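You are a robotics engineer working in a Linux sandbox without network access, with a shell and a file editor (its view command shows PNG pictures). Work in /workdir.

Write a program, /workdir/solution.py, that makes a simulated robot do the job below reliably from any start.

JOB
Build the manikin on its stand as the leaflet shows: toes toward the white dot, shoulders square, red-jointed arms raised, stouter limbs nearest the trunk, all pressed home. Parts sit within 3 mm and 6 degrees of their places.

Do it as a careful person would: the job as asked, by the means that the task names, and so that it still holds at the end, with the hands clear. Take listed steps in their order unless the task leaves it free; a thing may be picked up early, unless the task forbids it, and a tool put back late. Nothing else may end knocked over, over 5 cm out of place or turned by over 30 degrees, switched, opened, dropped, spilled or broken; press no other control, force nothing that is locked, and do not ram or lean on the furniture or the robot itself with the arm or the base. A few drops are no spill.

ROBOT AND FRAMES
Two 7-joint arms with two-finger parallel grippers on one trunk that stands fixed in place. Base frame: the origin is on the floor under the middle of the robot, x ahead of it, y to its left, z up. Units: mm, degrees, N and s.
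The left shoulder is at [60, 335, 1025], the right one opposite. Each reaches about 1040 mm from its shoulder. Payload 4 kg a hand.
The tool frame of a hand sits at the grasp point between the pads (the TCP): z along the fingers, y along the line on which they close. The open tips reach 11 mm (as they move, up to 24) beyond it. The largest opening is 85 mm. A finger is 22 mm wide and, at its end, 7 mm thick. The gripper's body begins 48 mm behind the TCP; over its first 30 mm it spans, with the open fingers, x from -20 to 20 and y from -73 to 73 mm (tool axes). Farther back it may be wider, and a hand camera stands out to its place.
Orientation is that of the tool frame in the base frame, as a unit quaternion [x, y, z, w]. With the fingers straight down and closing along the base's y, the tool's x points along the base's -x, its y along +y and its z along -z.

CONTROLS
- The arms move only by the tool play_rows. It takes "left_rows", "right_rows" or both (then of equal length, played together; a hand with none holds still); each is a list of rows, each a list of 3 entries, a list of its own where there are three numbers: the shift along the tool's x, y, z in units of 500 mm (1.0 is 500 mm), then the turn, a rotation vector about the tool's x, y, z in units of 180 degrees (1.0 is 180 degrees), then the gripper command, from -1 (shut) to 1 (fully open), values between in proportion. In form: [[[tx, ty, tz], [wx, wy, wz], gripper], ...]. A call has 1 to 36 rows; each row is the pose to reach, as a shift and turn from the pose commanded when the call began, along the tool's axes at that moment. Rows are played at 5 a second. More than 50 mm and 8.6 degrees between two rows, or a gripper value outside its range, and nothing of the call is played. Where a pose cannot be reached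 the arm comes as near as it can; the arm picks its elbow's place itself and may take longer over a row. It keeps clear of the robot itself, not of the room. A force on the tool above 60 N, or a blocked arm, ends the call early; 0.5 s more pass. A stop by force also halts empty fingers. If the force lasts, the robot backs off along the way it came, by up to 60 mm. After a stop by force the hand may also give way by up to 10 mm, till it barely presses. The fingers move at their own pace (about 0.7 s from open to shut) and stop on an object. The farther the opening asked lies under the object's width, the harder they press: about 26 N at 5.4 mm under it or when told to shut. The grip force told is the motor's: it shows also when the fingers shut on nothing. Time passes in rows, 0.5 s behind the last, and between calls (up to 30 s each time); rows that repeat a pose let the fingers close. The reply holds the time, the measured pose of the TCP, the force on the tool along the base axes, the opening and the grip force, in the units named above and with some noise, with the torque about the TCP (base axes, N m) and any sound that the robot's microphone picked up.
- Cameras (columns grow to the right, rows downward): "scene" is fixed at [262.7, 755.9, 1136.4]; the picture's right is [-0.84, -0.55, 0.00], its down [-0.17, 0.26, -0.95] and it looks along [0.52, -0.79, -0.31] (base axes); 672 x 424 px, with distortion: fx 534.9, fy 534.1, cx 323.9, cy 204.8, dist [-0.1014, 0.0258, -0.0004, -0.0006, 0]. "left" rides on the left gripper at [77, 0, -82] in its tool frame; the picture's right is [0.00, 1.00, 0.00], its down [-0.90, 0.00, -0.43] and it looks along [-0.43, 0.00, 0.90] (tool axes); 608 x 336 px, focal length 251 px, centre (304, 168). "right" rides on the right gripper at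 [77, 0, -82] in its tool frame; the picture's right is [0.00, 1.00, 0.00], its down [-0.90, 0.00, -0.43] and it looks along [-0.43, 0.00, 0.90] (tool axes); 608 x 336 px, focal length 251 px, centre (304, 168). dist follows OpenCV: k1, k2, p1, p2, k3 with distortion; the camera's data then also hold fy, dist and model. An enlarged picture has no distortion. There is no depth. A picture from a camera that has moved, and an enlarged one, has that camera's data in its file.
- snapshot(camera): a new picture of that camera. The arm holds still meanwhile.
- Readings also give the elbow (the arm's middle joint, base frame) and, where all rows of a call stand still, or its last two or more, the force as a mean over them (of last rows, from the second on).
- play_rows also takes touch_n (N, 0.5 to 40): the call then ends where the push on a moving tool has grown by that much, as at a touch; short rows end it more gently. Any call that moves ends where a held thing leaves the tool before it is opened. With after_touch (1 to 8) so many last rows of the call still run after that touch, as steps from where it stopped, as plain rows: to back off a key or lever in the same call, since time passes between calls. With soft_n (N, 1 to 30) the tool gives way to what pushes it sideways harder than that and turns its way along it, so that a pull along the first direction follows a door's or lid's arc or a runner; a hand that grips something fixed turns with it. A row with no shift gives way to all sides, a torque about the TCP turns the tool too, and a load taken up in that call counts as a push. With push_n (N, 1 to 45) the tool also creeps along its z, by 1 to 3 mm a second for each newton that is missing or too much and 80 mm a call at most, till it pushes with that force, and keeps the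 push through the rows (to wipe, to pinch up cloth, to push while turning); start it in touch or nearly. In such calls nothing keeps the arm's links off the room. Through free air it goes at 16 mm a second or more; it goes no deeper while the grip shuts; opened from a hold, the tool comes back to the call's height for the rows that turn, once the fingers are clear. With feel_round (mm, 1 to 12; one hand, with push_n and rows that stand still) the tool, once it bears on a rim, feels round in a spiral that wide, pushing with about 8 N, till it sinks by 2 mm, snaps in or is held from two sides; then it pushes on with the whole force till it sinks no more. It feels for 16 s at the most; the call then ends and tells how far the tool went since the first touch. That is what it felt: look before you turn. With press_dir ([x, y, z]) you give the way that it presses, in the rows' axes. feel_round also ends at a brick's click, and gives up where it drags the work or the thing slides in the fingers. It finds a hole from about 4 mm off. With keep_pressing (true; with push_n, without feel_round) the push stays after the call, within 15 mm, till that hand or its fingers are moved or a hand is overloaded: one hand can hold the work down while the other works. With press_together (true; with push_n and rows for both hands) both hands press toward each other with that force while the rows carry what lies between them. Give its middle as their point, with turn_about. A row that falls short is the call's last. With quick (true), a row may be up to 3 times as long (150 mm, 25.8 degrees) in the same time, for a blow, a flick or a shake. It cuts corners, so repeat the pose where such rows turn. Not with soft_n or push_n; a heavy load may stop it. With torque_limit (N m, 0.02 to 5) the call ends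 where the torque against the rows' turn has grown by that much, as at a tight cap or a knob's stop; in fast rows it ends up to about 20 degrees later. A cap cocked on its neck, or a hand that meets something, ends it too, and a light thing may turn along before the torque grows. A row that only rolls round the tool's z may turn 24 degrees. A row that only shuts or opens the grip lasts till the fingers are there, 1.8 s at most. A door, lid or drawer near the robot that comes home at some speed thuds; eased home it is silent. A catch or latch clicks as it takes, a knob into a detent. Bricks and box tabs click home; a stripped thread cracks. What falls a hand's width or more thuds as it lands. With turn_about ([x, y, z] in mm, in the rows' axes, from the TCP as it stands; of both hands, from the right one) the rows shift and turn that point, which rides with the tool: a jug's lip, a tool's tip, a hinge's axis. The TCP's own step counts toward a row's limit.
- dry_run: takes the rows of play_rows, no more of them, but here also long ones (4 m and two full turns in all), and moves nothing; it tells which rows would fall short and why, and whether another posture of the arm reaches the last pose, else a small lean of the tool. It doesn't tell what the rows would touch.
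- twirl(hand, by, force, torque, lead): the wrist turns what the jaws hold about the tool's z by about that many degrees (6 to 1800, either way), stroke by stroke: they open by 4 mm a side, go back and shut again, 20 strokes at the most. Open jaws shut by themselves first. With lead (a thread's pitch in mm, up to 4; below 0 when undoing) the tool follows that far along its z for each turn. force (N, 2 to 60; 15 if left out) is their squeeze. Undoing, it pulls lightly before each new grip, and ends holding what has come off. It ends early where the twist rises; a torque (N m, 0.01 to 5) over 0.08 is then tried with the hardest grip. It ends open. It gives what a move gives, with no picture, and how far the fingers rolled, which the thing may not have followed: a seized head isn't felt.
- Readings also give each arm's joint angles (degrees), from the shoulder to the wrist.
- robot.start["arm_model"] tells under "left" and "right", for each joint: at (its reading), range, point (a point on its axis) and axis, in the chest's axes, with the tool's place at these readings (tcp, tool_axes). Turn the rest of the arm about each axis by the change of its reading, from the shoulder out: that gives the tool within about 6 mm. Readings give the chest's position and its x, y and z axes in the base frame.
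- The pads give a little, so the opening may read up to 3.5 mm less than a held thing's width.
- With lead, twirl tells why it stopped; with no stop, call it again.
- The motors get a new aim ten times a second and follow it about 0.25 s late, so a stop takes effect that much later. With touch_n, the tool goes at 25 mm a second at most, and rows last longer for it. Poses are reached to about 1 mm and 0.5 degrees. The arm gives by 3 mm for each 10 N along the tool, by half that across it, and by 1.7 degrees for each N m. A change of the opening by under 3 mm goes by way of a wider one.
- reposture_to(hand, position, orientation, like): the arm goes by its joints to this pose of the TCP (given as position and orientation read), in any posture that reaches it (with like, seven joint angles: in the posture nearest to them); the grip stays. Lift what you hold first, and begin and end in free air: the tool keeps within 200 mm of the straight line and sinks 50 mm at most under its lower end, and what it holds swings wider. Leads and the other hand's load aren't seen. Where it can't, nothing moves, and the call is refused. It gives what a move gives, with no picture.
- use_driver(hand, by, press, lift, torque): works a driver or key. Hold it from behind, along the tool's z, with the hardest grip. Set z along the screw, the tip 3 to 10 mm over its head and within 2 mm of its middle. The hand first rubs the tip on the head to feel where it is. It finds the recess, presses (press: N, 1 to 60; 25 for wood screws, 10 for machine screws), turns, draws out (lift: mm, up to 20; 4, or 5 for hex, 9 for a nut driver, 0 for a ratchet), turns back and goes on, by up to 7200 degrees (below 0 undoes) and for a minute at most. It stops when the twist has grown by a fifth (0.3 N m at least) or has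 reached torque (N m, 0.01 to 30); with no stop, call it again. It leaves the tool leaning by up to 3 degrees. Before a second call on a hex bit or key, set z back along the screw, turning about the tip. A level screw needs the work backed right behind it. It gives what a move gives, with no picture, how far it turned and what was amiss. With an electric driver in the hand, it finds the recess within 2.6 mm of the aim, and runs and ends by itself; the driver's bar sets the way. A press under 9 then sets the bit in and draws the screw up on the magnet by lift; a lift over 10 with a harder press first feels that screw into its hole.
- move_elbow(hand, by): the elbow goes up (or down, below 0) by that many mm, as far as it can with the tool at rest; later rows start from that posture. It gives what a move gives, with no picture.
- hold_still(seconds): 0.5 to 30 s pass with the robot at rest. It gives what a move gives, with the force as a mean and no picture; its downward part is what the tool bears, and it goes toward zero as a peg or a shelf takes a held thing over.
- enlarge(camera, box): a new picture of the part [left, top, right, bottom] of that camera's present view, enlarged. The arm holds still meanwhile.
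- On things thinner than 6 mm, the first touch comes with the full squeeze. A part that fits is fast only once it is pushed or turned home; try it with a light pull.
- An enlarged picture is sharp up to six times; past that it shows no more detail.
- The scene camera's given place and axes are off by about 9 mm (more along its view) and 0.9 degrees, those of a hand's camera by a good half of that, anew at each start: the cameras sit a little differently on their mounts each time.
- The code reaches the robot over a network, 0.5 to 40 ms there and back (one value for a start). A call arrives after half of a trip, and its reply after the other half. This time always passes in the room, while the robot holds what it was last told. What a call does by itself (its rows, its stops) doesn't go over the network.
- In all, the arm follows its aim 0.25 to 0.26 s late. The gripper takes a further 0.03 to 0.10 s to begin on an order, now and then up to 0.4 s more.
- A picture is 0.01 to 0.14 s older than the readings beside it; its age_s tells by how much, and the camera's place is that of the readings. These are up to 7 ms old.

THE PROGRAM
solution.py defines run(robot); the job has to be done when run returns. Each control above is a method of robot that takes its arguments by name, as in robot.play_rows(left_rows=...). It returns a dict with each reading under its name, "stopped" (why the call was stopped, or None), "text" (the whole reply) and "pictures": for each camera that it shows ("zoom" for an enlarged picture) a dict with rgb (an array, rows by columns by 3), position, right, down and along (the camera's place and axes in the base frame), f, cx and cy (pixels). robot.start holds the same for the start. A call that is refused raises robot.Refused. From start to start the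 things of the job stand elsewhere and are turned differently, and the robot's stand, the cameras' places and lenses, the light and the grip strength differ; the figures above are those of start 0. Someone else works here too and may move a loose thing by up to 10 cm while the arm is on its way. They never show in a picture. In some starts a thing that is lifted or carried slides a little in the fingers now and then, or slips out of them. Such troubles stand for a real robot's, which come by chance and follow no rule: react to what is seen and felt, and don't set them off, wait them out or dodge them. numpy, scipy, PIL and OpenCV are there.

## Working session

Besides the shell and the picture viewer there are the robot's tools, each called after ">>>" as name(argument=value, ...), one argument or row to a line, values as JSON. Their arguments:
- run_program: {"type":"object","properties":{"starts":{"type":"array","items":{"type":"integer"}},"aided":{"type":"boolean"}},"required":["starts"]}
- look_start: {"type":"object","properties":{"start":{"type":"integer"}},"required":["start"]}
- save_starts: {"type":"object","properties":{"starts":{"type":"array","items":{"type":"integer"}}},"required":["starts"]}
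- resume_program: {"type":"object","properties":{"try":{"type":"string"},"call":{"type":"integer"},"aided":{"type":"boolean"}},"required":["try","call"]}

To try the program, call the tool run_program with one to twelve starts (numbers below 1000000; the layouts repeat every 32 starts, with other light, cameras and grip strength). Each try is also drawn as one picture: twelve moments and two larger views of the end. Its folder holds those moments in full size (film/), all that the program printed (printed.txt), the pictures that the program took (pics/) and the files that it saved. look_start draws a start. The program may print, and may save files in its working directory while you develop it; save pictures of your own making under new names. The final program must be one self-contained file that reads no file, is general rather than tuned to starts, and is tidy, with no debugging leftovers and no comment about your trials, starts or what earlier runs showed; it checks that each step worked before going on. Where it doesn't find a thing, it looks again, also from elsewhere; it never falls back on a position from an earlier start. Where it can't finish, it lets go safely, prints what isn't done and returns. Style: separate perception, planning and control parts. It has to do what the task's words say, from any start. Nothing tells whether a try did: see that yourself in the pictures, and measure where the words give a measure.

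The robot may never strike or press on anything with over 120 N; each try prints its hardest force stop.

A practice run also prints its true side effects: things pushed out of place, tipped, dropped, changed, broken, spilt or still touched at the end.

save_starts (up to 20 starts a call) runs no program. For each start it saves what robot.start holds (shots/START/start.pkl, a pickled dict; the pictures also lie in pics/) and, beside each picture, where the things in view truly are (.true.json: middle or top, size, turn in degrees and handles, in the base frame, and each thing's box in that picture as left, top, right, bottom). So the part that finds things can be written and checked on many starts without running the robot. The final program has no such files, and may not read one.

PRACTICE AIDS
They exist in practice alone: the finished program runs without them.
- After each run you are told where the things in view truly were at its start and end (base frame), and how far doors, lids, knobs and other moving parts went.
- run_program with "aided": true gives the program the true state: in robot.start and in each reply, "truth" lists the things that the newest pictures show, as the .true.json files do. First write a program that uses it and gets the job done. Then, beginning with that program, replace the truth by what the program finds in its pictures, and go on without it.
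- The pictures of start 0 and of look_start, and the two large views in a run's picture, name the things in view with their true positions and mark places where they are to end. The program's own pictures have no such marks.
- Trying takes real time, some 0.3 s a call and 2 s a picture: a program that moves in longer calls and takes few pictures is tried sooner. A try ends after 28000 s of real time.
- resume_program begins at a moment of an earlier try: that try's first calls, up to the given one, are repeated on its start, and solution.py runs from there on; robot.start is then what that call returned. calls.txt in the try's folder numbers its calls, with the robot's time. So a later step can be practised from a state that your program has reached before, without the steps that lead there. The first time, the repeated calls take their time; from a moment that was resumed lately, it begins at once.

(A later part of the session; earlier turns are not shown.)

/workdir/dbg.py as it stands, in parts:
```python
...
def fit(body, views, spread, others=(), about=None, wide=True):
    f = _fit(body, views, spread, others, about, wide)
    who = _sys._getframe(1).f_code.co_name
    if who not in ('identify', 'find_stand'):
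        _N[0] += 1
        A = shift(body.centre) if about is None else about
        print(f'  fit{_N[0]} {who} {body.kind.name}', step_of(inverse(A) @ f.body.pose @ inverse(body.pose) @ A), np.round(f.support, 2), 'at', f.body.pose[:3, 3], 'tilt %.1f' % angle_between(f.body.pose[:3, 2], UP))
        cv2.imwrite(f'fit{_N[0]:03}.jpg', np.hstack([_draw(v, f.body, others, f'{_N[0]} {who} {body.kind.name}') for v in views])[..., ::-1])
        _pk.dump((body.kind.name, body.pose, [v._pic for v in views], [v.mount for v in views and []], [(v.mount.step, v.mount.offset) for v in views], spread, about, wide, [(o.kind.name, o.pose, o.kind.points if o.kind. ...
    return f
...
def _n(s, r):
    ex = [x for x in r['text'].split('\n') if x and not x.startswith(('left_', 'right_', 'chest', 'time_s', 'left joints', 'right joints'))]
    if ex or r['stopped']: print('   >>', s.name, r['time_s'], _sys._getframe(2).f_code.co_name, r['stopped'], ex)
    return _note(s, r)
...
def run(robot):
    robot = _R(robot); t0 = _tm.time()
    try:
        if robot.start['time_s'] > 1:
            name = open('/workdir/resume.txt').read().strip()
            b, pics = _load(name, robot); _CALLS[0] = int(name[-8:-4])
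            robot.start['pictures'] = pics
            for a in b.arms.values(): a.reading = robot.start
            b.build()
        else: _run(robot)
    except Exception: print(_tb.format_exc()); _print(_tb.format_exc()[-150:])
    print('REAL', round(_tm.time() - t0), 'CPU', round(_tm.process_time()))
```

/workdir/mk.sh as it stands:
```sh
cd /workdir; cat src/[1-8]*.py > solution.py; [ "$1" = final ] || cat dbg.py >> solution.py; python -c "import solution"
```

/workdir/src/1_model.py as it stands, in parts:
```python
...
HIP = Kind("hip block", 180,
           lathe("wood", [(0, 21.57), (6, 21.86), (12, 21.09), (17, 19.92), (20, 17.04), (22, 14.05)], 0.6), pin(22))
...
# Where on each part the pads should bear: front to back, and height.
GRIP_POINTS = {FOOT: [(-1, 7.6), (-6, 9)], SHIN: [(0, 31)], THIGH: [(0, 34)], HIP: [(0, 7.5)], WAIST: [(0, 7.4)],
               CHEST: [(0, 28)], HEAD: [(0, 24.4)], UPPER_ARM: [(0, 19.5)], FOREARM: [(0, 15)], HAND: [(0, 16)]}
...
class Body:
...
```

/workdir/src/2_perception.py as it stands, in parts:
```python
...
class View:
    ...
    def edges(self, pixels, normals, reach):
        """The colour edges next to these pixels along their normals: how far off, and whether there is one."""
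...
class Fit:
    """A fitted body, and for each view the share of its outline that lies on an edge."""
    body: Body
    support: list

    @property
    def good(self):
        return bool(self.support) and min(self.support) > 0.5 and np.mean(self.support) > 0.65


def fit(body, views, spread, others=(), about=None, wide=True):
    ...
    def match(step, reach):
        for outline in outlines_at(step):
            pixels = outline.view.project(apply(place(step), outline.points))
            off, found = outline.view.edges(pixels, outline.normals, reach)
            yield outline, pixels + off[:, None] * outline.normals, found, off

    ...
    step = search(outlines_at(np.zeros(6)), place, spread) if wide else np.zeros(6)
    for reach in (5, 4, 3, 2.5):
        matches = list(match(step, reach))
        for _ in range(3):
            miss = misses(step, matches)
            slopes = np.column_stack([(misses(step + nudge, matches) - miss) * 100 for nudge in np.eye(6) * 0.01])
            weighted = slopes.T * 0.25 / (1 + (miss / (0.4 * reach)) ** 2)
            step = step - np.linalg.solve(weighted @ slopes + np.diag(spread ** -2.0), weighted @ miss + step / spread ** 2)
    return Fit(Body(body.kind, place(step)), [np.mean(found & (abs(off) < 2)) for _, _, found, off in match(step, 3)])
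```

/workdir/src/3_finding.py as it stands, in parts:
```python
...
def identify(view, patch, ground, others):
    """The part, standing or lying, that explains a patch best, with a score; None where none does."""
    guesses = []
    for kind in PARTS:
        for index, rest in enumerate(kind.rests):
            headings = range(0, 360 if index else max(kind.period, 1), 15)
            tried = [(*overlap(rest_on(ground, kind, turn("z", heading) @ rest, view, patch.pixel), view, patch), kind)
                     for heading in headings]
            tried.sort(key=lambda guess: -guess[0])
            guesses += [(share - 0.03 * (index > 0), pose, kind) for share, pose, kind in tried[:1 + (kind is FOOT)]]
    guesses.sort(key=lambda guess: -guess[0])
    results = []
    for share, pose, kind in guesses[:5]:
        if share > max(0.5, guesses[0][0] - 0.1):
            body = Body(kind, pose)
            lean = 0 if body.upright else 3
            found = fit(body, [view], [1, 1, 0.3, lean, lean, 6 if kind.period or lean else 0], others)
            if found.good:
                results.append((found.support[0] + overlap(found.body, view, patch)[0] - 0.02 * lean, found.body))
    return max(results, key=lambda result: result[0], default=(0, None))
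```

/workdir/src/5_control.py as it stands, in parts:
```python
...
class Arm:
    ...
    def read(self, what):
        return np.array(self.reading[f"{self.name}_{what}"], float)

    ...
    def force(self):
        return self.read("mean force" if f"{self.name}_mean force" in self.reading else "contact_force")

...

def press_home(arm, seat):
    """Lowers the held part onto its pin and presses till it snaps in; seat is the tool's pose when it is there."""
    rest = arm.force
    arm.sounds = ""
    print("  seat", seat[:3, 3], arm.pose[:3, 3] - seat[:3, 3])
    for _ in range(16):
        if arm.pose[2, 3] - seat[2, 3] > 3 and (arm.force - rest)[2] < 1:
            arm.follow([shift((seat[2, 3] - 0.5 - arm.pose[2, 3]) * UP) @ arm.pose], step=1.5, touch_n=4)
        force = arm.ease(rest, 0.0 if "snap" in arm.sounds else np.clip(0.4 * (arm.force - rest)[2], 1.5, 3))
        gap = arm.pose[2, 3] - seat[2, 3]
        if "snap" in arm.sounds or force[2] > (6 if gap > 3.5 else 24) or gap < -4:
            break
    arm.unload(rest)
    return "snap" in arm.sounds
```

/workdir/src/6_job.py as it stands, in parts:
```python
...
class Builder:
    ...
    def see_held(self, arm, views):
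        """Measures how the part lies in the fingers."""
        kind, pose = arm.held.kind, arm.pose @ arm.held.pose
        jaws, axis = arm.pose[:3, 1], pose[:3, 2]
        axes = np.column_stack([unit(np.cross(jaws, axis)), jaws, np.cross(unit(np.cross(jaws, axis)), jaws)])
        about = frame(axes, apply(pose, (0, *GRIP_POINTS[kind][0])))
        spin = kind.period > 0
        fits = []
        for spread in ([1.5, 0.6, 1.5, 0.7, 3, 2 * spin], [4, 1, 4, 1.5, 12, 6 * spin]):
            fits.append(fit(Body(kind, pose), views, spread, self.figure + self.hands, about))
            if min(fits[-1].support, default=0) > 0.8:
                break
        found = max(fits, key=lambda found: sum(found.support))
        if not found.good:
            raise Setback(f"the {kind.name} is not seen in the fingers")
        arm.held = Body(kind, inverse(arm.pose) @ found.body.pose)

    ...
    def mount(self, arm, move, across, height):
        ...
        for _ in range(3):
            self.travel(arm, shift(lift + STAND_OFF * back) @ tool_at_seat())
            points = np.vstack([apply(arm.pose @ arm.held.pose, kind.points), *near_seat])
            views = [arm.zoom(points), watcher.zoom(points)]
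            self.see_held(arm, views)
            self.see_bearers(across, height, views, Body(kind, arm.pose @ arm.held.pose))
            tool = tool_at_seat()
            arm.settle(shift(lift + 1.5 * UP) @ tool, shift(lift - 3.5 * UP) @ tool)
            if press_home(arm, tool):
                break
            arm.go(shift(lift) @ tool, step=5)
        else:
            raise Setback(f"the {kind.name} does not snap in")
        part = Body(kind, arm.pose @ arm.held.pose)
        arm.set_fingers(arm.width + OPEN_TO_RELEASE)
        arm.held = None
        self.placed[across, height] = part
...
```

View /workdir/v/a.png

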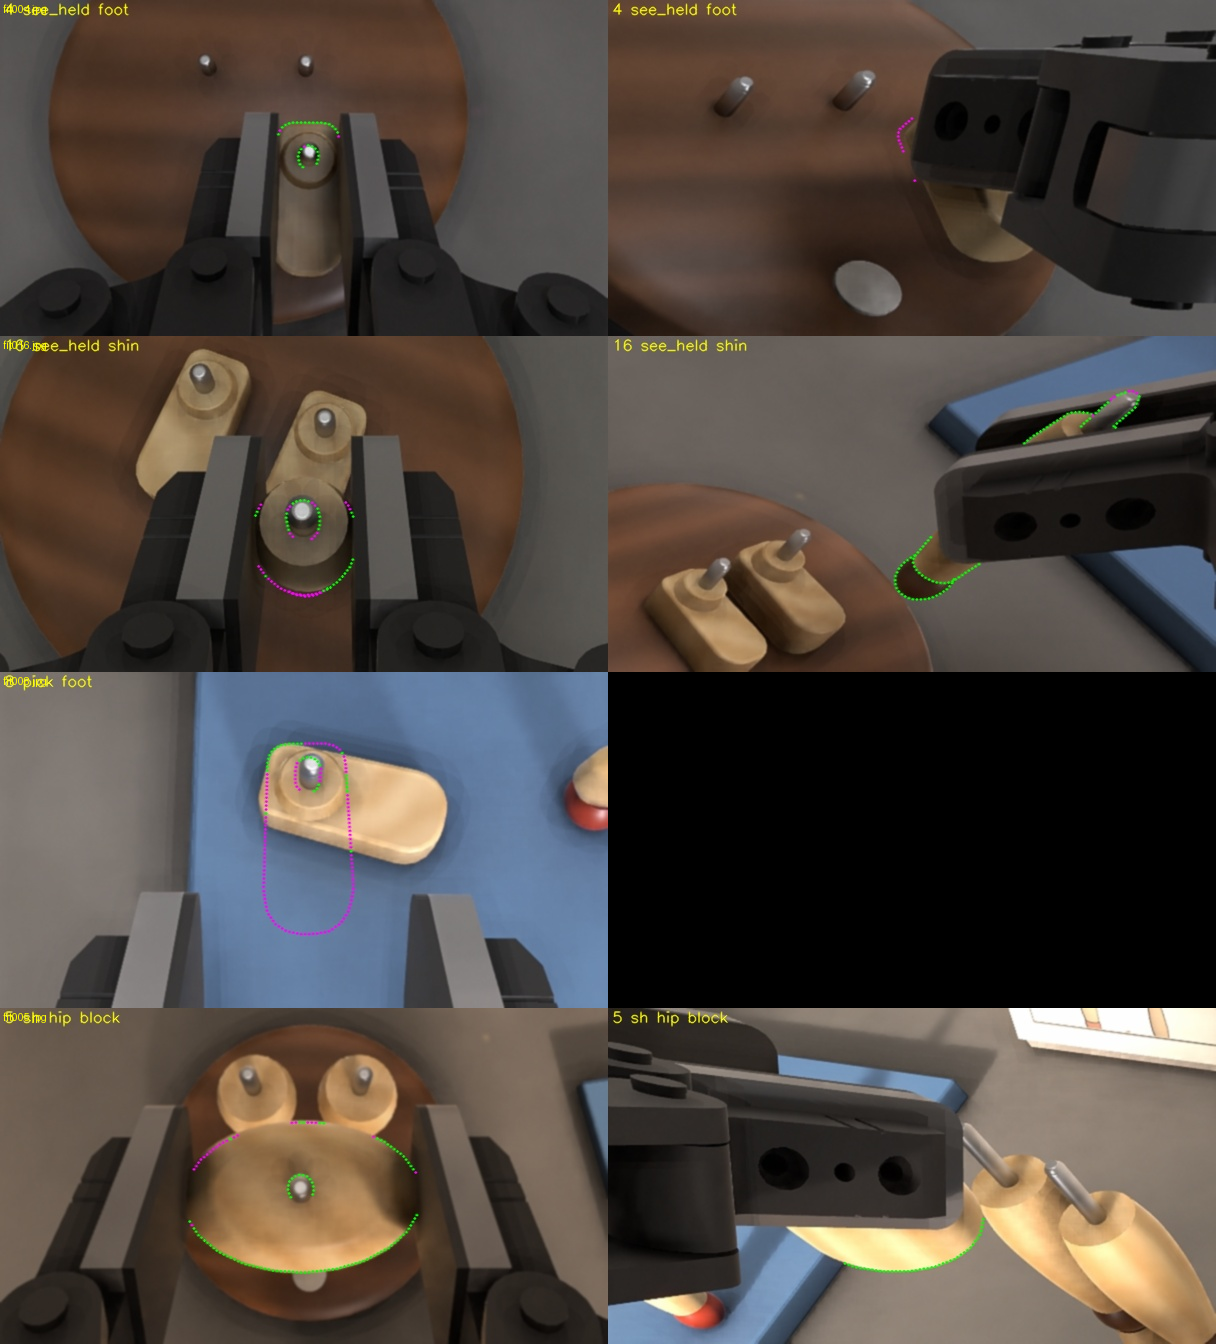

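```bash
cd /workdir && python - <<'E'
import re
def sub(f, a, b):
    s=open(f).read(); assert a in s, (f,a); open(f,'w').write(s.replace(a,b))
sub('src/2_perception.py','''    """A fitted body, and for each view the share of its outline that lies on an edge."""
    body: Body
    support: list

    @property
    def good(self):
        return bool(self.support) and min(self.support) > 0.5 and np.mean(self.support) > 0.65
''','''    """A fitted body, and for each view which points of its outline lie on an edge."""
    body: Body
    hits: list

    @property
    def support(self):
        """The share of the outline that lies on edges."""
        return np.concatenate(self.hits).mean() if self.hits else 0.0

    @property
    def good(self):
        return self.support > 0.62
''')
sub('src/2_perception.py','[np.mean(found & (abs(off) < 2)) for _, _, found, off in match(step, 3)]','[found & (abs(off) < 2) for _, _, found, off in match(step, 3)]')
sub('src/3_finding.py','found.support[0] + overlap','found.support + overlap')
sub('src/1_model.py','HIP: [(0, 7.5)]','HIP: [(0, 12)]')
sub('src/6_job.py','''        fits = []
        for spread in ([1.5, 0.6, 1.5, 0.7, 3, 2 * spin], [4, 1, 4, 1.5, 12, 6 * spin]):
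            fits.append(fit(Body(kind, pose), views, spread, self.figure + self.hands, about))
            if min(fits[-1].support, default=0) > 0.8:
                break
        found = max(fits, key=lambda found: sum(found.support))
''','''        found = None
        for spread in ([1, 0.6, 1, 0.5, 0.7, 1.5 * spin], [2, 0.7, 2, 0.7, 4, 2 * spin], [5, 1, 5, 1.5, 14, 6 * spin]):
            looser = fit(Body(kind, pose), views, spread, self.figure + self.hands, about)
            if found is None or looser.support > found.support + 0.08:
                found = looser
            if found.support > 0.87:
                break
''')
sub('src/5_control.py','def press_home(arm, seat):','def press_home(arm, seat, snaps):')
sub('src/5_control.py','force[2] > (6 if gap > 3.5 else 24)','force[2] > (6 if gap > 3.5 else 10)')
sub('src/5_control.py','''    return "snap" in arm.sounds''','''    return "snap" in arm.sounds or (not snaps and gap < 1.5 and force[2] > 6)''')
sub('src/6_job.py','press_home(arm, tool)','press_home(arm, tool, kind is not HIP)')
sub('dbg.py',"np.round(f.support, 2), 'at'","'%.2f' % f.support, [(len(h), int(100 * h.mean())) for h in f.hits], 'at'")
sub('dbg.py',"for a in b.arms.values(): a.reading = robot.start","for a in b.arms.values(): a.reading = robot.start; a.sounds = ''")
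sub('dbg.py',"if x and not x.startswith(('left_',","if x and not x.startswith(('stop', 'left_',")
sub('dbg.py',"r['stopped'], ex)","(r['stopped'] or '')[:70], ex)")
E
sh mk.sh
```

```text
(no output)
```

>>> run_program(
  starts=[0,1,2,3,4,6],
)

```text
start 0: the program ran to its end; ended at 668 s after 453 calls; force stops 0; side effects: none; picture: runs/025_start0/film.png
truly, at the start (base frame, mm): manikin stand middle [765.0, -31.0, 753.0], turned -111.0 degrees; manikin hip block middle [745.0, 263.0, 764.0], turned -82.0 degrees; manikin foot middle [665.0, 202.0, 759.0], turned -82.0 degrees; manikin shin middle [757.0, 174.0, 775.0], turned -82.0 degrees; manikin thigh middle [733.0, 353.0, 779.0], turned -82.0 degrees; manikin foot middle [692.0, -207.0, 759.0], turned -95.0 degrees; manikin shin middle [778.0, -224.0, 775.0], turned -95.0 degrees; manikin thigh middle [762.0, -404.0, 779.0], turned -95.0 degrees; manikin waist ball middle [659.0, 302.0, 760.0], turned -82.0 degrees; manikin chest middle [770.0, -314.0, 772.0], turned -95.0 degrees; manikin head middle [686.0, -357.0, 767.0], turned -95.0 degrees; manikin upper arm middle [679.0, 154.0, 771.0], turned -82.0 degrees; manikin forearm middle [652.0, 352.0, 768.0], turned -82.0 degrees; manikin hand middle [665.0, 253.0, 762.0], turned -82.0 degrees; manikin upper arm middle [691.0, -307.0, 771.0], turned -95.0 degrees; manikin forearm middle [682.0, -407.0, 768.0], turned -95.0 degrees
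truly, at the end (base frame, mm): manikin stand middle [765.0, -31.0, 753.0], turned -111.0 degrees; manikin hip block middle [771.0, -34.0, 876.0], turned -111.0 degrees; manikin foot middle [768.0, -19.0, 769.0], turned -111.0 degrees; manikin shin middle [775.0, -22.0, 797.0], turned -104.0 degrees; manikin thigh middle [775.0, -22.0, 846.0], turned -113.0 degrees; manikin foot middle [760.0, -43.0, 769.0], turned -111.0 degrees; manikin shin middle [766.0, -45.0, 797.0], turned -46.0 degrees; manikin thigh middle [766.0, -45.0, 846.0], turned -26.0 degrees; manikin waist ball middle [771.0, -34.0, 894.0], turned -154.0 degrees; manikin chest middle [771.0, -34.0, 921.0], turned -111.0 degrees; manikin head middle [771.0, -34.0, 954.0], turned -77.0 degrees; manikin upper arm middle [780.0, -9.0, 954.0], turned -134.0 degrees; manikin forearm middle [780.0, -9.0, 988.0], turned -102.0 degrees; manikin hand middle [780.0, -9.0, 1013.0], turned -111.0 degrees; manikin upper arm middle [761.0, -59.0, 954.0], turned -27.0 degrees; manikin forearm middle [761.0, -59.0, 988.0], turned -65.0 degrees

start 1: the program ran to its end; ended at 711 s after 479 calls; force stops 0; side effects: none; picture: runs/025_start1/film.png
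truly, at the start (base frame, mm): manikin stand middle [755.0, -56.0, 753.0], turned -92.0 degrees; manikin hip block middle [756.0, 286.0, 764.0], turned -81.0 degrees; manikin foot middle [678.0, 222.0, 759.0], turned -81.0 degrees; manikin shin middle [771.0, 197.0, 775.0], turned -81.0 degrees; manikin thigh middle [742.0, 375.0, 779.0], turned -81.0 degrees; manikin foot middle [671.0, -203.0, 759.0], turned -93.0 degrees; manikin shin middle [757.0, -217.0, 775.0], turned -93.0 degrees; manikin thigh middle [748.0, -397.0, 779.0], turned -93.0 degrees; manikin waist ball middle [669.0, 322.0, 760.0], turned -81.0 degrees; manikin chest middle [753.0, -307.0, 772.0], turned -93.0 degrees; manikin head middle [670.0, -353.0, 767.0], turned -93.0 degrees; manikin upper arm middle [693.0, 174.0, 771.0], turned -81.0 degrees; manikin forearm middle [661.0, 372.0, 768.0], turned -81.0 degrees; manikin hand middle [677.0, 273.0, 762.0], turned -81.0 degrees; manikin upper arm middle [673.0, -303.0, 771.0], turned -93.0 degrees; manikin forearm middle [668.0, -403.0, 768.0], turned -93.0 degrees
truly, at the end (base frame, mm): manikin stand middle [755.0, -56.0, 753.0], turned -92.0 degrees; manikin hip block middle [761.0, -56.0, 876.0], turned -92.0 degrees; manikin foot middle [755.0, -44.0, 769.0], turned -92.0 degrees; manikin shin middle [762.0, -44.0, 797.0], turned -133.0 degrees; manikin thigh middle [762.0, -44.0, 846.0], turned -113.0 degrees; manikin foot middle [754.0, -69.0, 769.0], turned -92.0 degrees; manikin shin middle [761.0, -69.0, 797.0], turned -86.0 degrees; manikin thigh middle [761.0, -69.0, 846.0], turned -5.0 degrees; manikin waist ball middle [761.0, -56.0, 894.0], turned -141.0 degrees; manikin chest middle [761.0, -56.0, 921.0], turned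 -94.0 degrees; manikin head middle [761.0, -56.0, 955.0], turned -76.0 degrees; manikin upper arm middle [763.0, -30.0, 954.0], turned -145.0 degrees; manikin forearm middle [763.0, -30.0, 988.0], turned -103.0 degrees; manikin hand middle [763.0, -30.0, 1013.0], turned -93.0 degrees; manikin upper arm middle [760.0, -83.0, 954.0], turned -26.0 degrees; manikin forearm middle [760.0, -83.0, 988.0], turned -65.0 degrees

start 2: the program ran to its end; ended at 334 s after 214 calls; force stops 0; side effects: mk thigh1 is still touched; picture: runs/025_start2/film.png
truly, at the start (base frame, mm): manikin stand middle [736.0, -30.0, 753.0], turned -79.0 degrees; manikin hip block middle [752.0, 282.0, 764.0], turned -99.0 degrees; manikin foot middle [657.0, 247.0, 759.0], turned -99.0 degrees; manikin shin middle [737.0, 193.0, 775.0], turned -99.0 degrees; manikin thigh middle [766.0, 371.0, 779.0], turned -99.0 degrees; manikin foot middle [686.0, -188.0, 759.0], turned -89.0 degrees; manikin shin middle [773.0, -196.0, 775.0], turned -89.0 degrees; manikin thigh middle [778.0, -376.0, 779.0], turned -89.0 degrees; manikin waist ball middle [681.0, 344.0, 760.0], turned -99.0 degrees; manikin chest middle [776.0, -286.0, 772.0], turned -89.0 degrees; manikin head middle [697.0, -338.0, 767.0], turned -89.0 degrees; manikin upper arm middle [656.0, 196.0, 771.0], turned -99.0 degrees; manikin forearm middle [689.0, 394.0, 768.0], turned -99.0 degrees; manikin hand middle [673.0, 295.0, 762.0], turned -99.0 degrees; manikin upper arm middle [696.0, -288.0, 771.0], turned -89.0 degrees; manikin forearm middle [698.0, -388.0, 768.0], turned -89.0 degrees
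truly, at the end (base frame, mm): manikin stand middle [737.0, -30.0, 753.0], turned -79.0 degrees; manikin hip block middle [752.0, 282.0, 764.0], turned -99.0 degrees; manikin foot middle [733.0, -18.0, 769.0], turned -80.0 degrees; manikin shin middle [740.0, -16.0, 797.0], turned -159.0 degrees; manikin thigh middle [766.0, 371.0, 779.0], turned -99.0 degrees; manikin foot middle [738.0, -42.0, 769.0], turned -79.0 degrees; manikin shin middle [745.0, -41.0, 797.0], turned -79.0 degrees; manikin thigh middle [608.0, -268.0, 985.0], turned -60.0 degrees; manikin waist ball middle [681.0, 344.0, 760.0], turned -99.0 degrees; manikin chest middle [776.0, -286.0, 772.0], turned -89.0 degrees; manikin head middle [697.0, -338.0, 767.0], turned -89.0 degrees; manikin upper arm middle [656.0, 196.0, 771.0], turned -99.0 degrees; manikin forearm middle [689.0, 394.0, 768.0], turned -99.0 degrees; manikin hand middle [673.0, 295.0, 762.0], turned -99.0 degrees; manikin upper arm middle [696.0, -288.0, 771.0], turned -89.0 degrees; manikin forearm middle [698.0, -388.0, 768.0], turned -89.0 degrees

start 3: the program ran to its end; ended at 763 s after 516 calls; force stops 0; side effects: mk hand1 is still touched; picture: runs/025_start3/film.png
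truly, at the start (base frame, mm): manikin stand middle [738.0, -55.0, 753.0], turned -90.0 degrees; manikin hip block middle [760.0, 276.0, 764.0], turned -75.0 degrees; manikin foot middle [689.0, 205.0, 759.0], turned -75.0 degrees; manikin shin middle [783.0, 189.0, 775.0], turned -75.0 degrees; manikin thigh middle [737.0, 363.0, 779.0], turned -75.0 degrees; manikin foot middle [648.0, -203.0, 759.0], turned -82.0 degrees; manikin shin middle [736.0, -200.0, 775.0], turned -82.0 degrees; manikin thigh middle [762.0, -378.0, 779.0], turned -82.0 degrees; manikin waist ball middle [670.0, 304.0, 760.0], turned -75.0 degrees; manikin chest middle [749.0, -289.0, 772.0], turned -82.0 degrees; manikin head middle [677.0, -351.0, 767.0], turned -82.0 degrees; manikin upper arm middle [708.0, 158.0, 771.0], turned -75.0 degrees; manikin forearm middle [657.0, 352.0, 768.0], turned -75.0 degrees; manikin hand middle [683.0, 255.0, 762.0], turned -75.0 degrees; manikin upper arm middle [670.0, -301.0, 771.0], turned -82.0 degrees; manikin forearm middle [684.0, -400.0, 768.0], turned -82.0 degrees
truly, at the end (base frame, mm): manikin stand middle [738.0, -55.0, 753.0], turned -90.0 degrees; manikin hip block middle [744.0, -55.0, 876.0], turned -91.0 degrees; manikin foot middle [737.0, -42.0, 769.0], turned -91.0 degrees; manikin shin middle [744.0, -42.0, 797.0], turned -146.0 degrees; manikin thigh middle [744.0, -42.0, 846.0], turned -155.0 degrees; manikin foot middle [737.0, -67.0, 769.0], turned -90.0 degrees; manikin shin middle [744.0, -67.0, 797.0], turned -72.0 degrees; manikin thigh middle [744.0, -67.0, 846.0], turned -62.0 degrees; manikin waist ball middle [744.0, -55.0, 894.0], turned -146.0 degrees; manikin chest middle [744.0, -55.0, 921.0], turned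 -91.0 degrees; manikin head middle [744.0, -54.0, 954.0], turned -58.0 degrees; manikin upper arm middle [745.0, -28.0, 954.0], turned -126.0 degrees; manikin forearm middle [744.0, -28.0, 988.0], turned -106.0 degrees; manikin hand middle [744.0, -28.0, 1013.0], turned -91.0 degrees; manikin upper arm middle [743.0, -81.0, 954.0], turned -12.0 degrees; manikin forearm middle [743.0, -81.0, 988.0], turned -53.0 degrees
1, dtype=dtype, casting=casting)
           ~~~~~~~~~~~~~~~^^^^^^^^^^^^^^^^^^^^^^^^^^^^^^^^^^^^^^^
ValueError: need at least one array to concatenate

start 4: the program ran to its end; ended at 469 s after 314 calls; force stops 0; side effects: mk head is still touched; picture: runs/025_start4/film.png
truly, at the start (base frame, mm): manikin stand middle [749.0, -56.0, 753.0], turned -82.0 degrees; manikin hip block middle [740.0, 273.0, 764.0], turned -80.0 degrees; manikin foot middle [663.0, 209.0, 759.0], turned -80.0 degrees; manikin shin middle [756.0, 184.0, 775.0], turned -80.0 degrees; manikin thigh middle [725.0, 362.0, 779.0], turned -80.0 degrees; manikin foot middle [689.0, -209.0, 759.0], turned -94.0 degrees; manikin shin middle [776.0, -225.0, 775.0], turned -94.0 degrees; manikin thigh middle [762.0, -405.0, 779.0], turned -94.0 degrees; manikin waist ball middle [653.0, 309.0, 760.0], turned -80.0 degrees; manikin chest middle [769.0, -315.0, 772.0], turned -94.0 degrees; manikin head middle [686.0, -359.0, 767.0], turned -94.0 degrees; manikin upper arm middle [679.0, 161.0, 771.0], turned -80.0 degrees; manikin forearm middle [644.0, 358.0, 768.0], turned -80.0 degrees; manikin hand middle [661.0, 259.0, 762.0], turned -80.0 degrees; manikin upper arm middle [689.0, -309.0, 771.0], turned -94.0 degrees; manikin forearm middle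 [682.0, -409.0, 768.0], turned -94.0 degrees
truly, at the end (base frame, mm): manikin stand middle [749.0, -57.0, 753.0], turned -82.0 degrees; manikin hip block middle [561.0, -299.0, 804.0], turned -90.0 degrees; manikin foot middle [746.0, -44.0, 769.0], turned -82.0 degrees; manikin shin middle [754.0, -43.0, 797.0], turned -142.0 degrees; manikin thigh middle [754.0, -43.0, 846.0], turned -152.0 degrees; manikin foot middle [750.0, -69.0, 769.0], turned -82.0 degrees; manikin shin middle [757.0, -68.0, 797.0], turned -86.0 degrees; manikin thigh middle [757.0, -68.0, 846.0], turned -65.0 degrees; manikin waist ball middle [559.0, -299.0, 822.0], turned -161.0 degrees; manikin chest middle [556.0, -299.0, 849.0], turned -91.0 degrees; manikin head middle [551.0, -300.0, 886.0], turned -85.0 degrees; manikin upper arm middle [679.0, 161.0, 771.0], turned -80.0 degrees; manikin forearm middle [644.0, 358.0, 768.0], turned -80.0 degrees; manikin hand middle [661.0, 259.0, 762.0], turned -80.0 degrees; manikin upper arm middle [689.0, -309.0, 771.0], turned -94.0 degrees; manikin forearm middle [682.0, -409.0, 768.0], turned -94.0 degrees
1, dtype=dtype, casting=casting)
           ~~~~~~~~~~~~~~~^^^^^^^^^^^^^^^^^^^^^^^^^^^^^^^^^^^^^^^
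ValueError: need at least one array to concatenate

start 6: the program ran to its end; ended at 598 s after 416 calls; force stops 0; side effects: none; picture: runs/025_start6/film.png
truly, at the start (base frame, mm): manikin stand middle [753.0, 32.0, 753.0], turned -76.0 degrees; manikin hip block middle [757.0, 285.0, 764.0], turned -76.0 degrees; manikin foot middle [684.0, 216.0, 759.0], turned -76.0 degrees; manikin shin middle [778.0, 198.0, 775.0], turned -76.0 degrees; manikin thigh middle [735.0, 373.0, 779.0], turned -76.0 degrees; manikin foot middle [675.0, -207.0, 759.0], turned -87.0 degrees; manikin shin middle [763.0, -212.0, 775.0], turned -87.0 degrees; manikin thigh middle [773.0, -392.0, 779.0], turned -87.0 degrees; manikin waist ball middle [667.0, 314.0, 760.0], turned -76.0 degrees; manikin chest middle [768.0, -302.0, 772.0], turned -87.0 degrees; manikin head middle [691.0, -357.0, 767.0], turned -87.0 degrees; manikin upper arm middle [703.0, 169.0, 771.0], turned -76.0 degrees; manikin forearm middle [655.0, 363.0, 768.0], turned -76.0 degrees; manikin hand middle [679.0, 266.0, 762.0], turned -76.0 degrees; manikin upper arm middle [688.0, -307.0, 771.0], turned -87.0 degrees; manikin forearm middle [693.0, -406.0, 768.0], turned -87.0 degrees
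truly, at the end (base frame, mm): manikin stand middle [753.0, 31.0, 753.0], turned -76.0 degrees; manikin hip block middle [759.0, 33.0, 876.0], turned -75.0 degrees; manikin foot middle [749.0, 43.0, 769.0], turned -77.0 degrees; manikin shin middle [756.0, 45.0, 797.0], turned -134.0 degrees; manikin thigh middle [756.0, 45.0, 846.0], turned -142.0 degrees; manikin foot middle [755.0, 19.0, 769.0], turned -76.0 degrees; manikin shin middle [762.0, 21.0, 797.0], turned -74.0 degrees; manikin thigh middle [762.0, 21.0, 846.0], turned -63.0 degrees; manikin waist ball middle [759.0, 33.0, 894.0], turned -129.0 degrees; manikin chest middle [759.0, 33.0, 921.0], turned -75.0 degrees; manikin head middle [759.0, 33.0, 955.0], turned -61.0 degrees; manikin upper arm middle [752.0, 59.0, 954.0], turned -142.0 degrees; manikin forearm middle [752.0, 59.0, 988.0], turned -101.0 degrees; manikin hand middle [678.0, 266.0, 762.0], turned -76.0 degrees; manikin upper arm middle [766.0, 8.0, 954.0], turned -13.0 degrees; manikin forearm middle [693.0, -406.0, 768.0], turned -87.0 degrees
  return _methods._mean(a, axis=axis, dtype=dtype,
  ret = ret.dtype.type(ret / rcount)
1, dtype=dtype, casting=casting)
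           ~~~~~~~~~~~~~~~^^^^^^^^^^^^^^^^^^^^^^^^^^^^^^^^^^^^^^^
ValueError: need at least one array to concatenate
```

```bash
cd /workdir && for s in 0 1 2 3 4 6; do echo "== $s"; grep -E 'PLAN|SETBACK|DEV|pop|thud|left the|Error|REAL' runs/025_start$s/log.txt | awk '/PLAN/{p=$0; next} /DEV/{print substr(p,6,75) " | " $0; p=""; next} {if(p)print p; p=""; print}' | cut -c1-170; done
```

```text
== 0
foot left at [664. 202. 755.] az 8 -21 lean 45 w 14.4 cost 1.8 2.6 |   DEV foot [ 0.   -0.11  0.53 -0.35 -0.24  0.06]
foot right at [ 692. -207.  755.] az -5 -21 lean 45 w 14.4 cost 1.8 5.4 |   DEV foot [ 0.14 -0.13  0.46 -0.36 -0.58  0.15]
shin left at [755. 174. 771.] az -10 -31 lean 45 w 14.4 cost 0.0 0.1 |   DEV shin [ 0.01  0.26 -0.07  0.03 -0.18 -0.04]
shin right at [ 777. -225.  771.] az 10 59 lean 45 w 14.4 cost 0.0 0.4 |   DEV shin [ 0.23 -0.12 -0.06 -0.42 -0.49 -0.11]
thigh left at [732. 352. 772.] az -0 -31 lean 45 w 19.6 cost 0.0 0.0 |   DEV thigh [-0.12 -0.18  0.11 -0.11 -0.05 -0.04]
thigh right at [ 761. -404.  772.] az -10 59 lean 45 w 19.6 cost 0.0 0.5 |   DEV thigh [ 0.27 -0.09  0.01 -0.72 -0.53 -0.18]
hip block left at [744. 263. 760.] az 8 -21 lean 45 w 43.7 cost 1.2 1.3 |   DEV hip block [ 0.27  0.33  0.1   0.01  0.04 -0.14]
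waist ball left at [658. 302. 756.] az 10 -61 lean 45 w 22.7 cost 1.2 3.0 |   DEV waist ball [ 0.23  0.15  0.32 -0.17 -0.01  0.05]
chest right at [ 770. -314.  768.] az -5 -21 lean 45 w 68.0 cost 0.0 0.5 |   DEV chest [ 0.17 -0.19  0.46  0.36 -0.05  0.14]
head right at [ 685. -357.  767.] az -0 19 lean 45 w 22.9 cost 0.0 0.1 |   DEV head [ 0.4  -0.07 -0.68  0.1  -0.5  -0.33]
upper arm left at [677. 154. 767.] az -20 -71 lean 45 w 14.4 cost 1.2 2.2 |   DEV upper arm [-0.07 -0.24  0.43  0.14  0.03 -0.16]
upper arm right at [ 690. -307.  767.] az -0 69 lean 45 w 14.4 cost 0.0 0.7 |   DEV upper arm [ 0.06 -0.37  0.38 -0.68 -0.17 -0.46]
forearm left at [651. 352. 764.] az -0 -21 lean 35 w 11.3 cost 0.2 0.7 |   DEV forearm [-0.32 -0.5   0.57 -0.26 -0.03  0.07]
forearm right at [ 681. -407.  764.] az -10 19 lean 35 w 11.3 cost 0.2 0.8 |   DEV forearm [-0.26 -0.36  0.64 -0.36 -0.18 -0.09]
hand left at [664. 253. 762.] az 5 -21 lean 45 w 13.5 cost 0.0 0.4 |   DEV hand [-0.4  -0.33  0.46 -0.07 -0.04 -0.24]
hand right at [ 694. -257.  762.] az -10 -21 lean 45 w 13.5 cost 0.0 0.8 |   DEV hand [ 0.16 -0.53  0.58 -0.07  0.1   1.65]
REAL 1057 CPU 108
== 1
foot right at [ 671. -202.  755.] az -3 -2 lean 45 w 14.4 cost 1.8 2.7 |   DEV foot [-0.2  -0.05  0.66 -0.1   0.12  0.17]
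foot left at [679. 222. 755.] az 9 -2 lean 45 w 14.4 cost 1.8 5.1 |   DEV foot [ 0.42 -0.31  0.64 -0.22 -0.09 -0.1 ]
shin right at [ 757. -217.  771.] az 10 18 lean 45 w 14.4 cost 0.0 0.0 |   DEV shin [-0.1  -0.07  0.48 -0.33  0.03 -0.23]
shin left at [770. 197. 771.] az -10 -62 lean 45 w 14.4 cost 0.4 0.7 |   DEV shin [-0.24 -0.62  0.33 -1.    0.21  0.07]
thigh left at [742. 374. 772.] az 0 -32 lean 45 w 19.6 cost 0.0 0.1 |   DEV thigh [ 0.26 -0.47  0.45 -0.44  0.06 -0.05]
thigh right at [ 748. -396.  772.] az -10 78 lean 45 w 19.6 cost 0.0 0.9 |   DEV thigh [ 0.04 -0.12  0.32 -0.21  0.03 -0.22]
hip block left at [756. 286. 760.] az 10 -2 lean 45 w 43.7 cost 1.2 1.4 |   DEV hip block [-0.06 -0.32  0.38  0.08 -0.05  1.68]
waist ball left at [670. 322. 756.] az -0 -62 lean 45 w 22.7 cost 1.2 2.7 |   DEV waist ball [ 0.52 -0.38  0.4  -0.01 -0.04 -0.28]
PLAN none
SETBACK no chest can be taken
chest right at [ 753. -307.  768.] az -3 -3 lean 45 w 68.0 cost 0.0 0.2 |   DEV chest [ 0.31 -0.17  0.86 -0.53  0.08 -0.07]
head right at [ 670. -353.  767.] az -0 17 lean 45 w 22.9 cost 0.0 0.0 |   DEV head [ 0.17 -0.16  0.57 -0.66  0.37  0.2 ]
upper arm left at [694. 174. 767.] az -10 -73 lean 45 w 14.4 cost 0.4 1.2 |   DEV upper arm [-0.66  0.13  0.44  0.08 -0.39  0.26]
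upper arm right at [ 673. -303.  767.] az -0 68 lean 35 w 14.4 cost 0.6 1.2 |   DEV upper arm [-0.32  0.13  0.49  0.28  0.36  0.1 ]
forearm left at [662. 372. 764.] az 0 -23 lean 35 w 11.3 cost 0.2 0.8 |   DEV forearm [-0.31  0.48  0.7  -0.91 -0.14 -0.07]
forearm right at [ 668. -403.  764.] az -10 17 lean 35 w 11.3 cost 0.2 0.8 |   DEV forearm [ 0.12 -0.17  0.71 -0.66  0.01 -0.24]
hand left at [678. 273. 762.] az 12 -3 lean 45 w 13.5 cost 0.0 0.6 |   DEV hand [ 0.19  0.27  0.76 -0.38 -0.58  0.15]
hand right at [ 675. -253.  762.] az -3 -3 lean 45 w 13.5 cost 0.0 0.5 |   DEV hand [-0.01 -0.51  0.54 -0.41  0.26 -0.67]
REAL 1118 CPU 122
== 2
foot left at [657. 246. 755.] az -10 11 lean 35 w 14.4 cost 2.0 2.9 |   DEV foot [-0.06 -0.05  0.35 -0.44  0.17 -1.03]
foot right at [ 686. -188.  755.] az 2 11 lean 45 w 14.4 cost 1.8 4.4 |   DEV foot [ 0.17 -0.08  0.11 -0.5  -0.54 -0.03]
shin right at [ 773. -196.  770.] az 10 21 lean 45 w 14.4 cost 0.0 0.1 |   DEV shin [-0.08 -0.02  0.51 -0.06  0.06  0.09]
shin left at [737. 192. 770.] az -10 -69 lean 45 w 14.4 cost 0.0 0.4 |   DEV shin [-0.43 -0.59  0.52 -0.66  0.3   0.08]
PLAN thigh right at [ 778. -375.  771.] az 0 21 lean 45 w 19.6 cost 0.0 0.1
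SETBACK the thigh does not snap in
REAL 560 CPU 73
== 3
foot right at [ 647. -204.  755.] az 9 -0 lean 35 w 14.4 cost 2.0 2.7 |   DEV foot [-0.03 -0.22  0.56 -0.5  -0.42  0.43]
foot left at [688. 204. 755.] az 16 -0 lean 45 w 14.4 cost 1.8 5.0 |   DEV foot [-0.1   0.02  0.13 -0.4   0.18 -0.68]
shin right at [ 734. -201.  771.] az 10 20 lean 45 w 14.4 cost 0.0 0.1 |   DEV shin [-0.04 -0.48  0.68 -0.61  0.07 -0.18]
shin left at [782. 188. 771.] az -10 -80 lean 45 w 14.4 cost 0.0 0.6 |   DEV shin [-0.15 -0.4   0.17 -1.05 -0.    0.19]
thigh right at [ 761. -379.  772.] az -0 20 lean 45 w 19.6 cost 0.0 0.1 |   DEV thigh [ 0.17 -0.27  0.92 -0.26  0.07  0.04]
thigh left at [736. 362. 772.] az -0 -80 lean 45 w 19.6 cost 0.0 0.8 |   DEV thigh [-0.11  0.16  0.45 -0.61 -0.28 -0.07]
hip block left at [759. 275. 760.] az 14 -0 lean 45 w 43.7 cost 1.2 1.5 |   DEV hip block [ 0.17 -0.16  0.39 -0.07 -0.43  0.86]
waist ball left at [669. 303. 756.] az 10 -60 lean 45 w 22.7 cost 1.2 2.7 |   DEV waist ball [ 0.6   0.33  0.33  0.45 -0.46  0.32]
chest right at [ 748. -290.  768.] az 9 -0 lean 45 w 68.0 cost 0.0 0.2 |   DEV chest [ 0.24 -0.72  1.16 -0.46  0.14 -0.12]
head right at [ 676. -351.  767.] az -0 20 lean 45 w 22.9 cost 0.0 0.1 |   DEV head [ 0.26 -1.38  0.74 -0.61  0.55  0.2 ]
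upper arm left at [707. 158. 767.] az -20 -70 lean 45 w 14.4 cost 0.4 1.1 |   DEV upper arm [ 0.32  0.49  0.24  0.14 -0.67  0.  ]
upper arm right at [ 669. -302.  767.] az -0 70 lean 35 w 14.4 cost 0.6 1.3 |   DEV upper arm [-0.14 -1.04  1.04 -0.25  0.38 -0.22]
forearm left at [657. 351. 764.] az -0 -30 lean 35 w 11.3 cost 0.2 0.8 |   DEV forearm [ 0.47  0.12  0.73 -0.71 -0.12 -0.02]
forearm right at [ 684. -400.  764.] az -10 20 lean 35 w 11.3 cost 0.2 0.8 |   DEV forearm [ 0.3  -1.16  1.27 -1.09  0.09 -0.03]
hand left at [682. 255. 762.] az 15 -0 lean 45 w 13.5 cost 0.0 0.7 |   DEV hand [ 1.12 -0.23  0.59 -0.37 -0.48  0.42]
PLAN hand right at [ 661. -252.  762.] az 11 -0 lean 45 w 13.5 cost 0.0 0.5
SETBACK the hand does not snap in
ValueError: need at least one array to concatenate
REAL 1222 CPU 119
== 4
foot left at [663. 209. 755.] az 10 8 lean 45 w 14.4 cost 1.8 2.9 |   DEV foot [ 0.19 -0.21  0.78 -0.22  0.11  0.4 ]
foot right at [ 689. -208.  755.] az -4 8 lean 45 w 14.4 cost 1.8 6.1 |   DEV foot [-0.13 -0.29  0.43 -1.01 -0.44 -0.02]
shin right at [ 775. -224.  771.] az 10 18 lean 45 w 14.4 cost 0.0 0.0 |   DEV shin [-0.22 -0.22  0.19 -0.15  0.1   0.03]
shin left at [755. 185. 771.] az -10 -72 lean 45 w 14.4 cost 0.0 0.5 |   DEV shin [ 0.22 -0.43  0.07 -0.34  0.09 -0.09]
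thigh right at [ 762. -404.  772.] az -10 18 lean 45 w 19.6 cost 0.0 0.1 |   DEV thigh [-0.21 -0.42  0.43 -0.22  0.11  0.31]
thigh left at [725. 362. 772.] az -0 -72 lean 45 w 19.6 cost 0.0 0.6 |   DEV thigh [ 0.43 -0.57 -0.06 -0.5  -0.14 -0.17]
hip block left at [740. 274. 760.] az 10 8 lean 45 w 43.7 cost 1.2 1.6 |   DEV hip block [-0.69 -0.57 -0.03 -0.39 -0.01  0.65]
waist ball left at [653. 309. 755.] az 20 -52 lean 45 w 22.7 cost 1.2 2.7 |   DEV waist ball [ 0.31 -0.54  0.21 -0.5  -0.19  0.03]
chest right at [ 769. -314.  768.] az -4 8 lean 45 w 68.0 cost 0.0 0.1 |   DEV chest [-0.27 -0.08  0.34 -0.2   0.    0.13]
PLAN head right at [ 685. -358.  767.] az -0 18 lean 45 w 22.9 cost 0.0 0.0
SETBACK the figure is not where it was
ValueError: need at least one array to concatenate
REAL 809 CPU 77
== 6
foot right at [ 676. -207.  756.] az 3 14 lean 45 w 14.4 cost 1.8 2.5 |   DEV foot [-0.03 -0.14  0.35 -0.25 -0.14  0.87]
foot left at [684. 215. 756.] az 14 14 lean 45 w 14.4 cost 1.8 4.7 |   DEV foot [ 0.   -0.22  0.61 -0.18  0.1  -0.19]
shin right at [ 763. -213.  771.] az 10 24 lean 45 w 14.4 cost 0.0 0.1 |   DEV shin [ 0.02 -0.07 -0.01 -0.1  -0.04  0.29]
shin left at [778. 198. 771.] az -10 -66 lean 45 w 14.4 cost 0.0 0.4 |   DEV shin [ 0.18 -0.12  0.04 -0.12 -0.1  -0.04]
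thigh right at [ 773. -392.  772.] az -0 24 lean 45 w 19.6 cost 0.0 0.1 |   DEV thigh [ 0.14 -0.19  0.12 -0.34 -0.17  0.3 ]
thigh left at [735. 372. 772.] az 0 -66 lean 45 w 19.6 cost 0.0 0.6 |   DEV thigh [ 0.29 -0.05  0.27 -0.09 -0.19  0.04]
hip block left at [757. 285. 760.] az 14 14 lean 45 w 43.7 cost 1.2 1.6 |   DEV hip block [ 0.09 -0.49  0.37 -0.31  0.05 -0.12]
waist ball left at [667. 314. 756.] az 10 -46 lean 45 w 22.7 cost 1.2 2.6 |   DEV waist ball [ 0.36  0.18  0.48 -0.55 -0.42  0.36]
chest right at [ 768. -302.  769.] az 3 14 lean 45 w 68.0 cost 0.0 0.1 |   DEV chest [ 0.29 -0.23  0.54 -0.29 -0.06 -0.01]
head right at [ 691. -357.  767.] az -0 24 lean 45 w 22.9 cost 0.0 0.1 |   DEV head [ 0.15 -0.12  0.54 -0.63  0.01  0.19]
upper arm left at [703. 169. 768.] az -10 -76 lean 45 w 14.4 cost 0.0 0.8 |   DEV upper arm [ 0.65  0.53  0.74  0.36 -0.3   0.01]
upper arm right at [ 688. -307.  768.] az -0 74 lean 45 w 14.4 cost 0.4 1.5 |   DEV upper arm [-0.12 -1.24  5.49  0.45  0.08 -0.09]
forearm left at [655. 363. 765.] az 0 -26 lean 35 w 11.3 cost 0.2 0.8 |   DEV forearm [ 0.43 -1.07  0.69 -0.42 -0.17  0.27]
PLAN none
SETBACK no forearm can be taken
ValueError: need at least one array to concatenate
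REAL 954 CPU 94
```

View /workdir/runs/025_start0/film.png

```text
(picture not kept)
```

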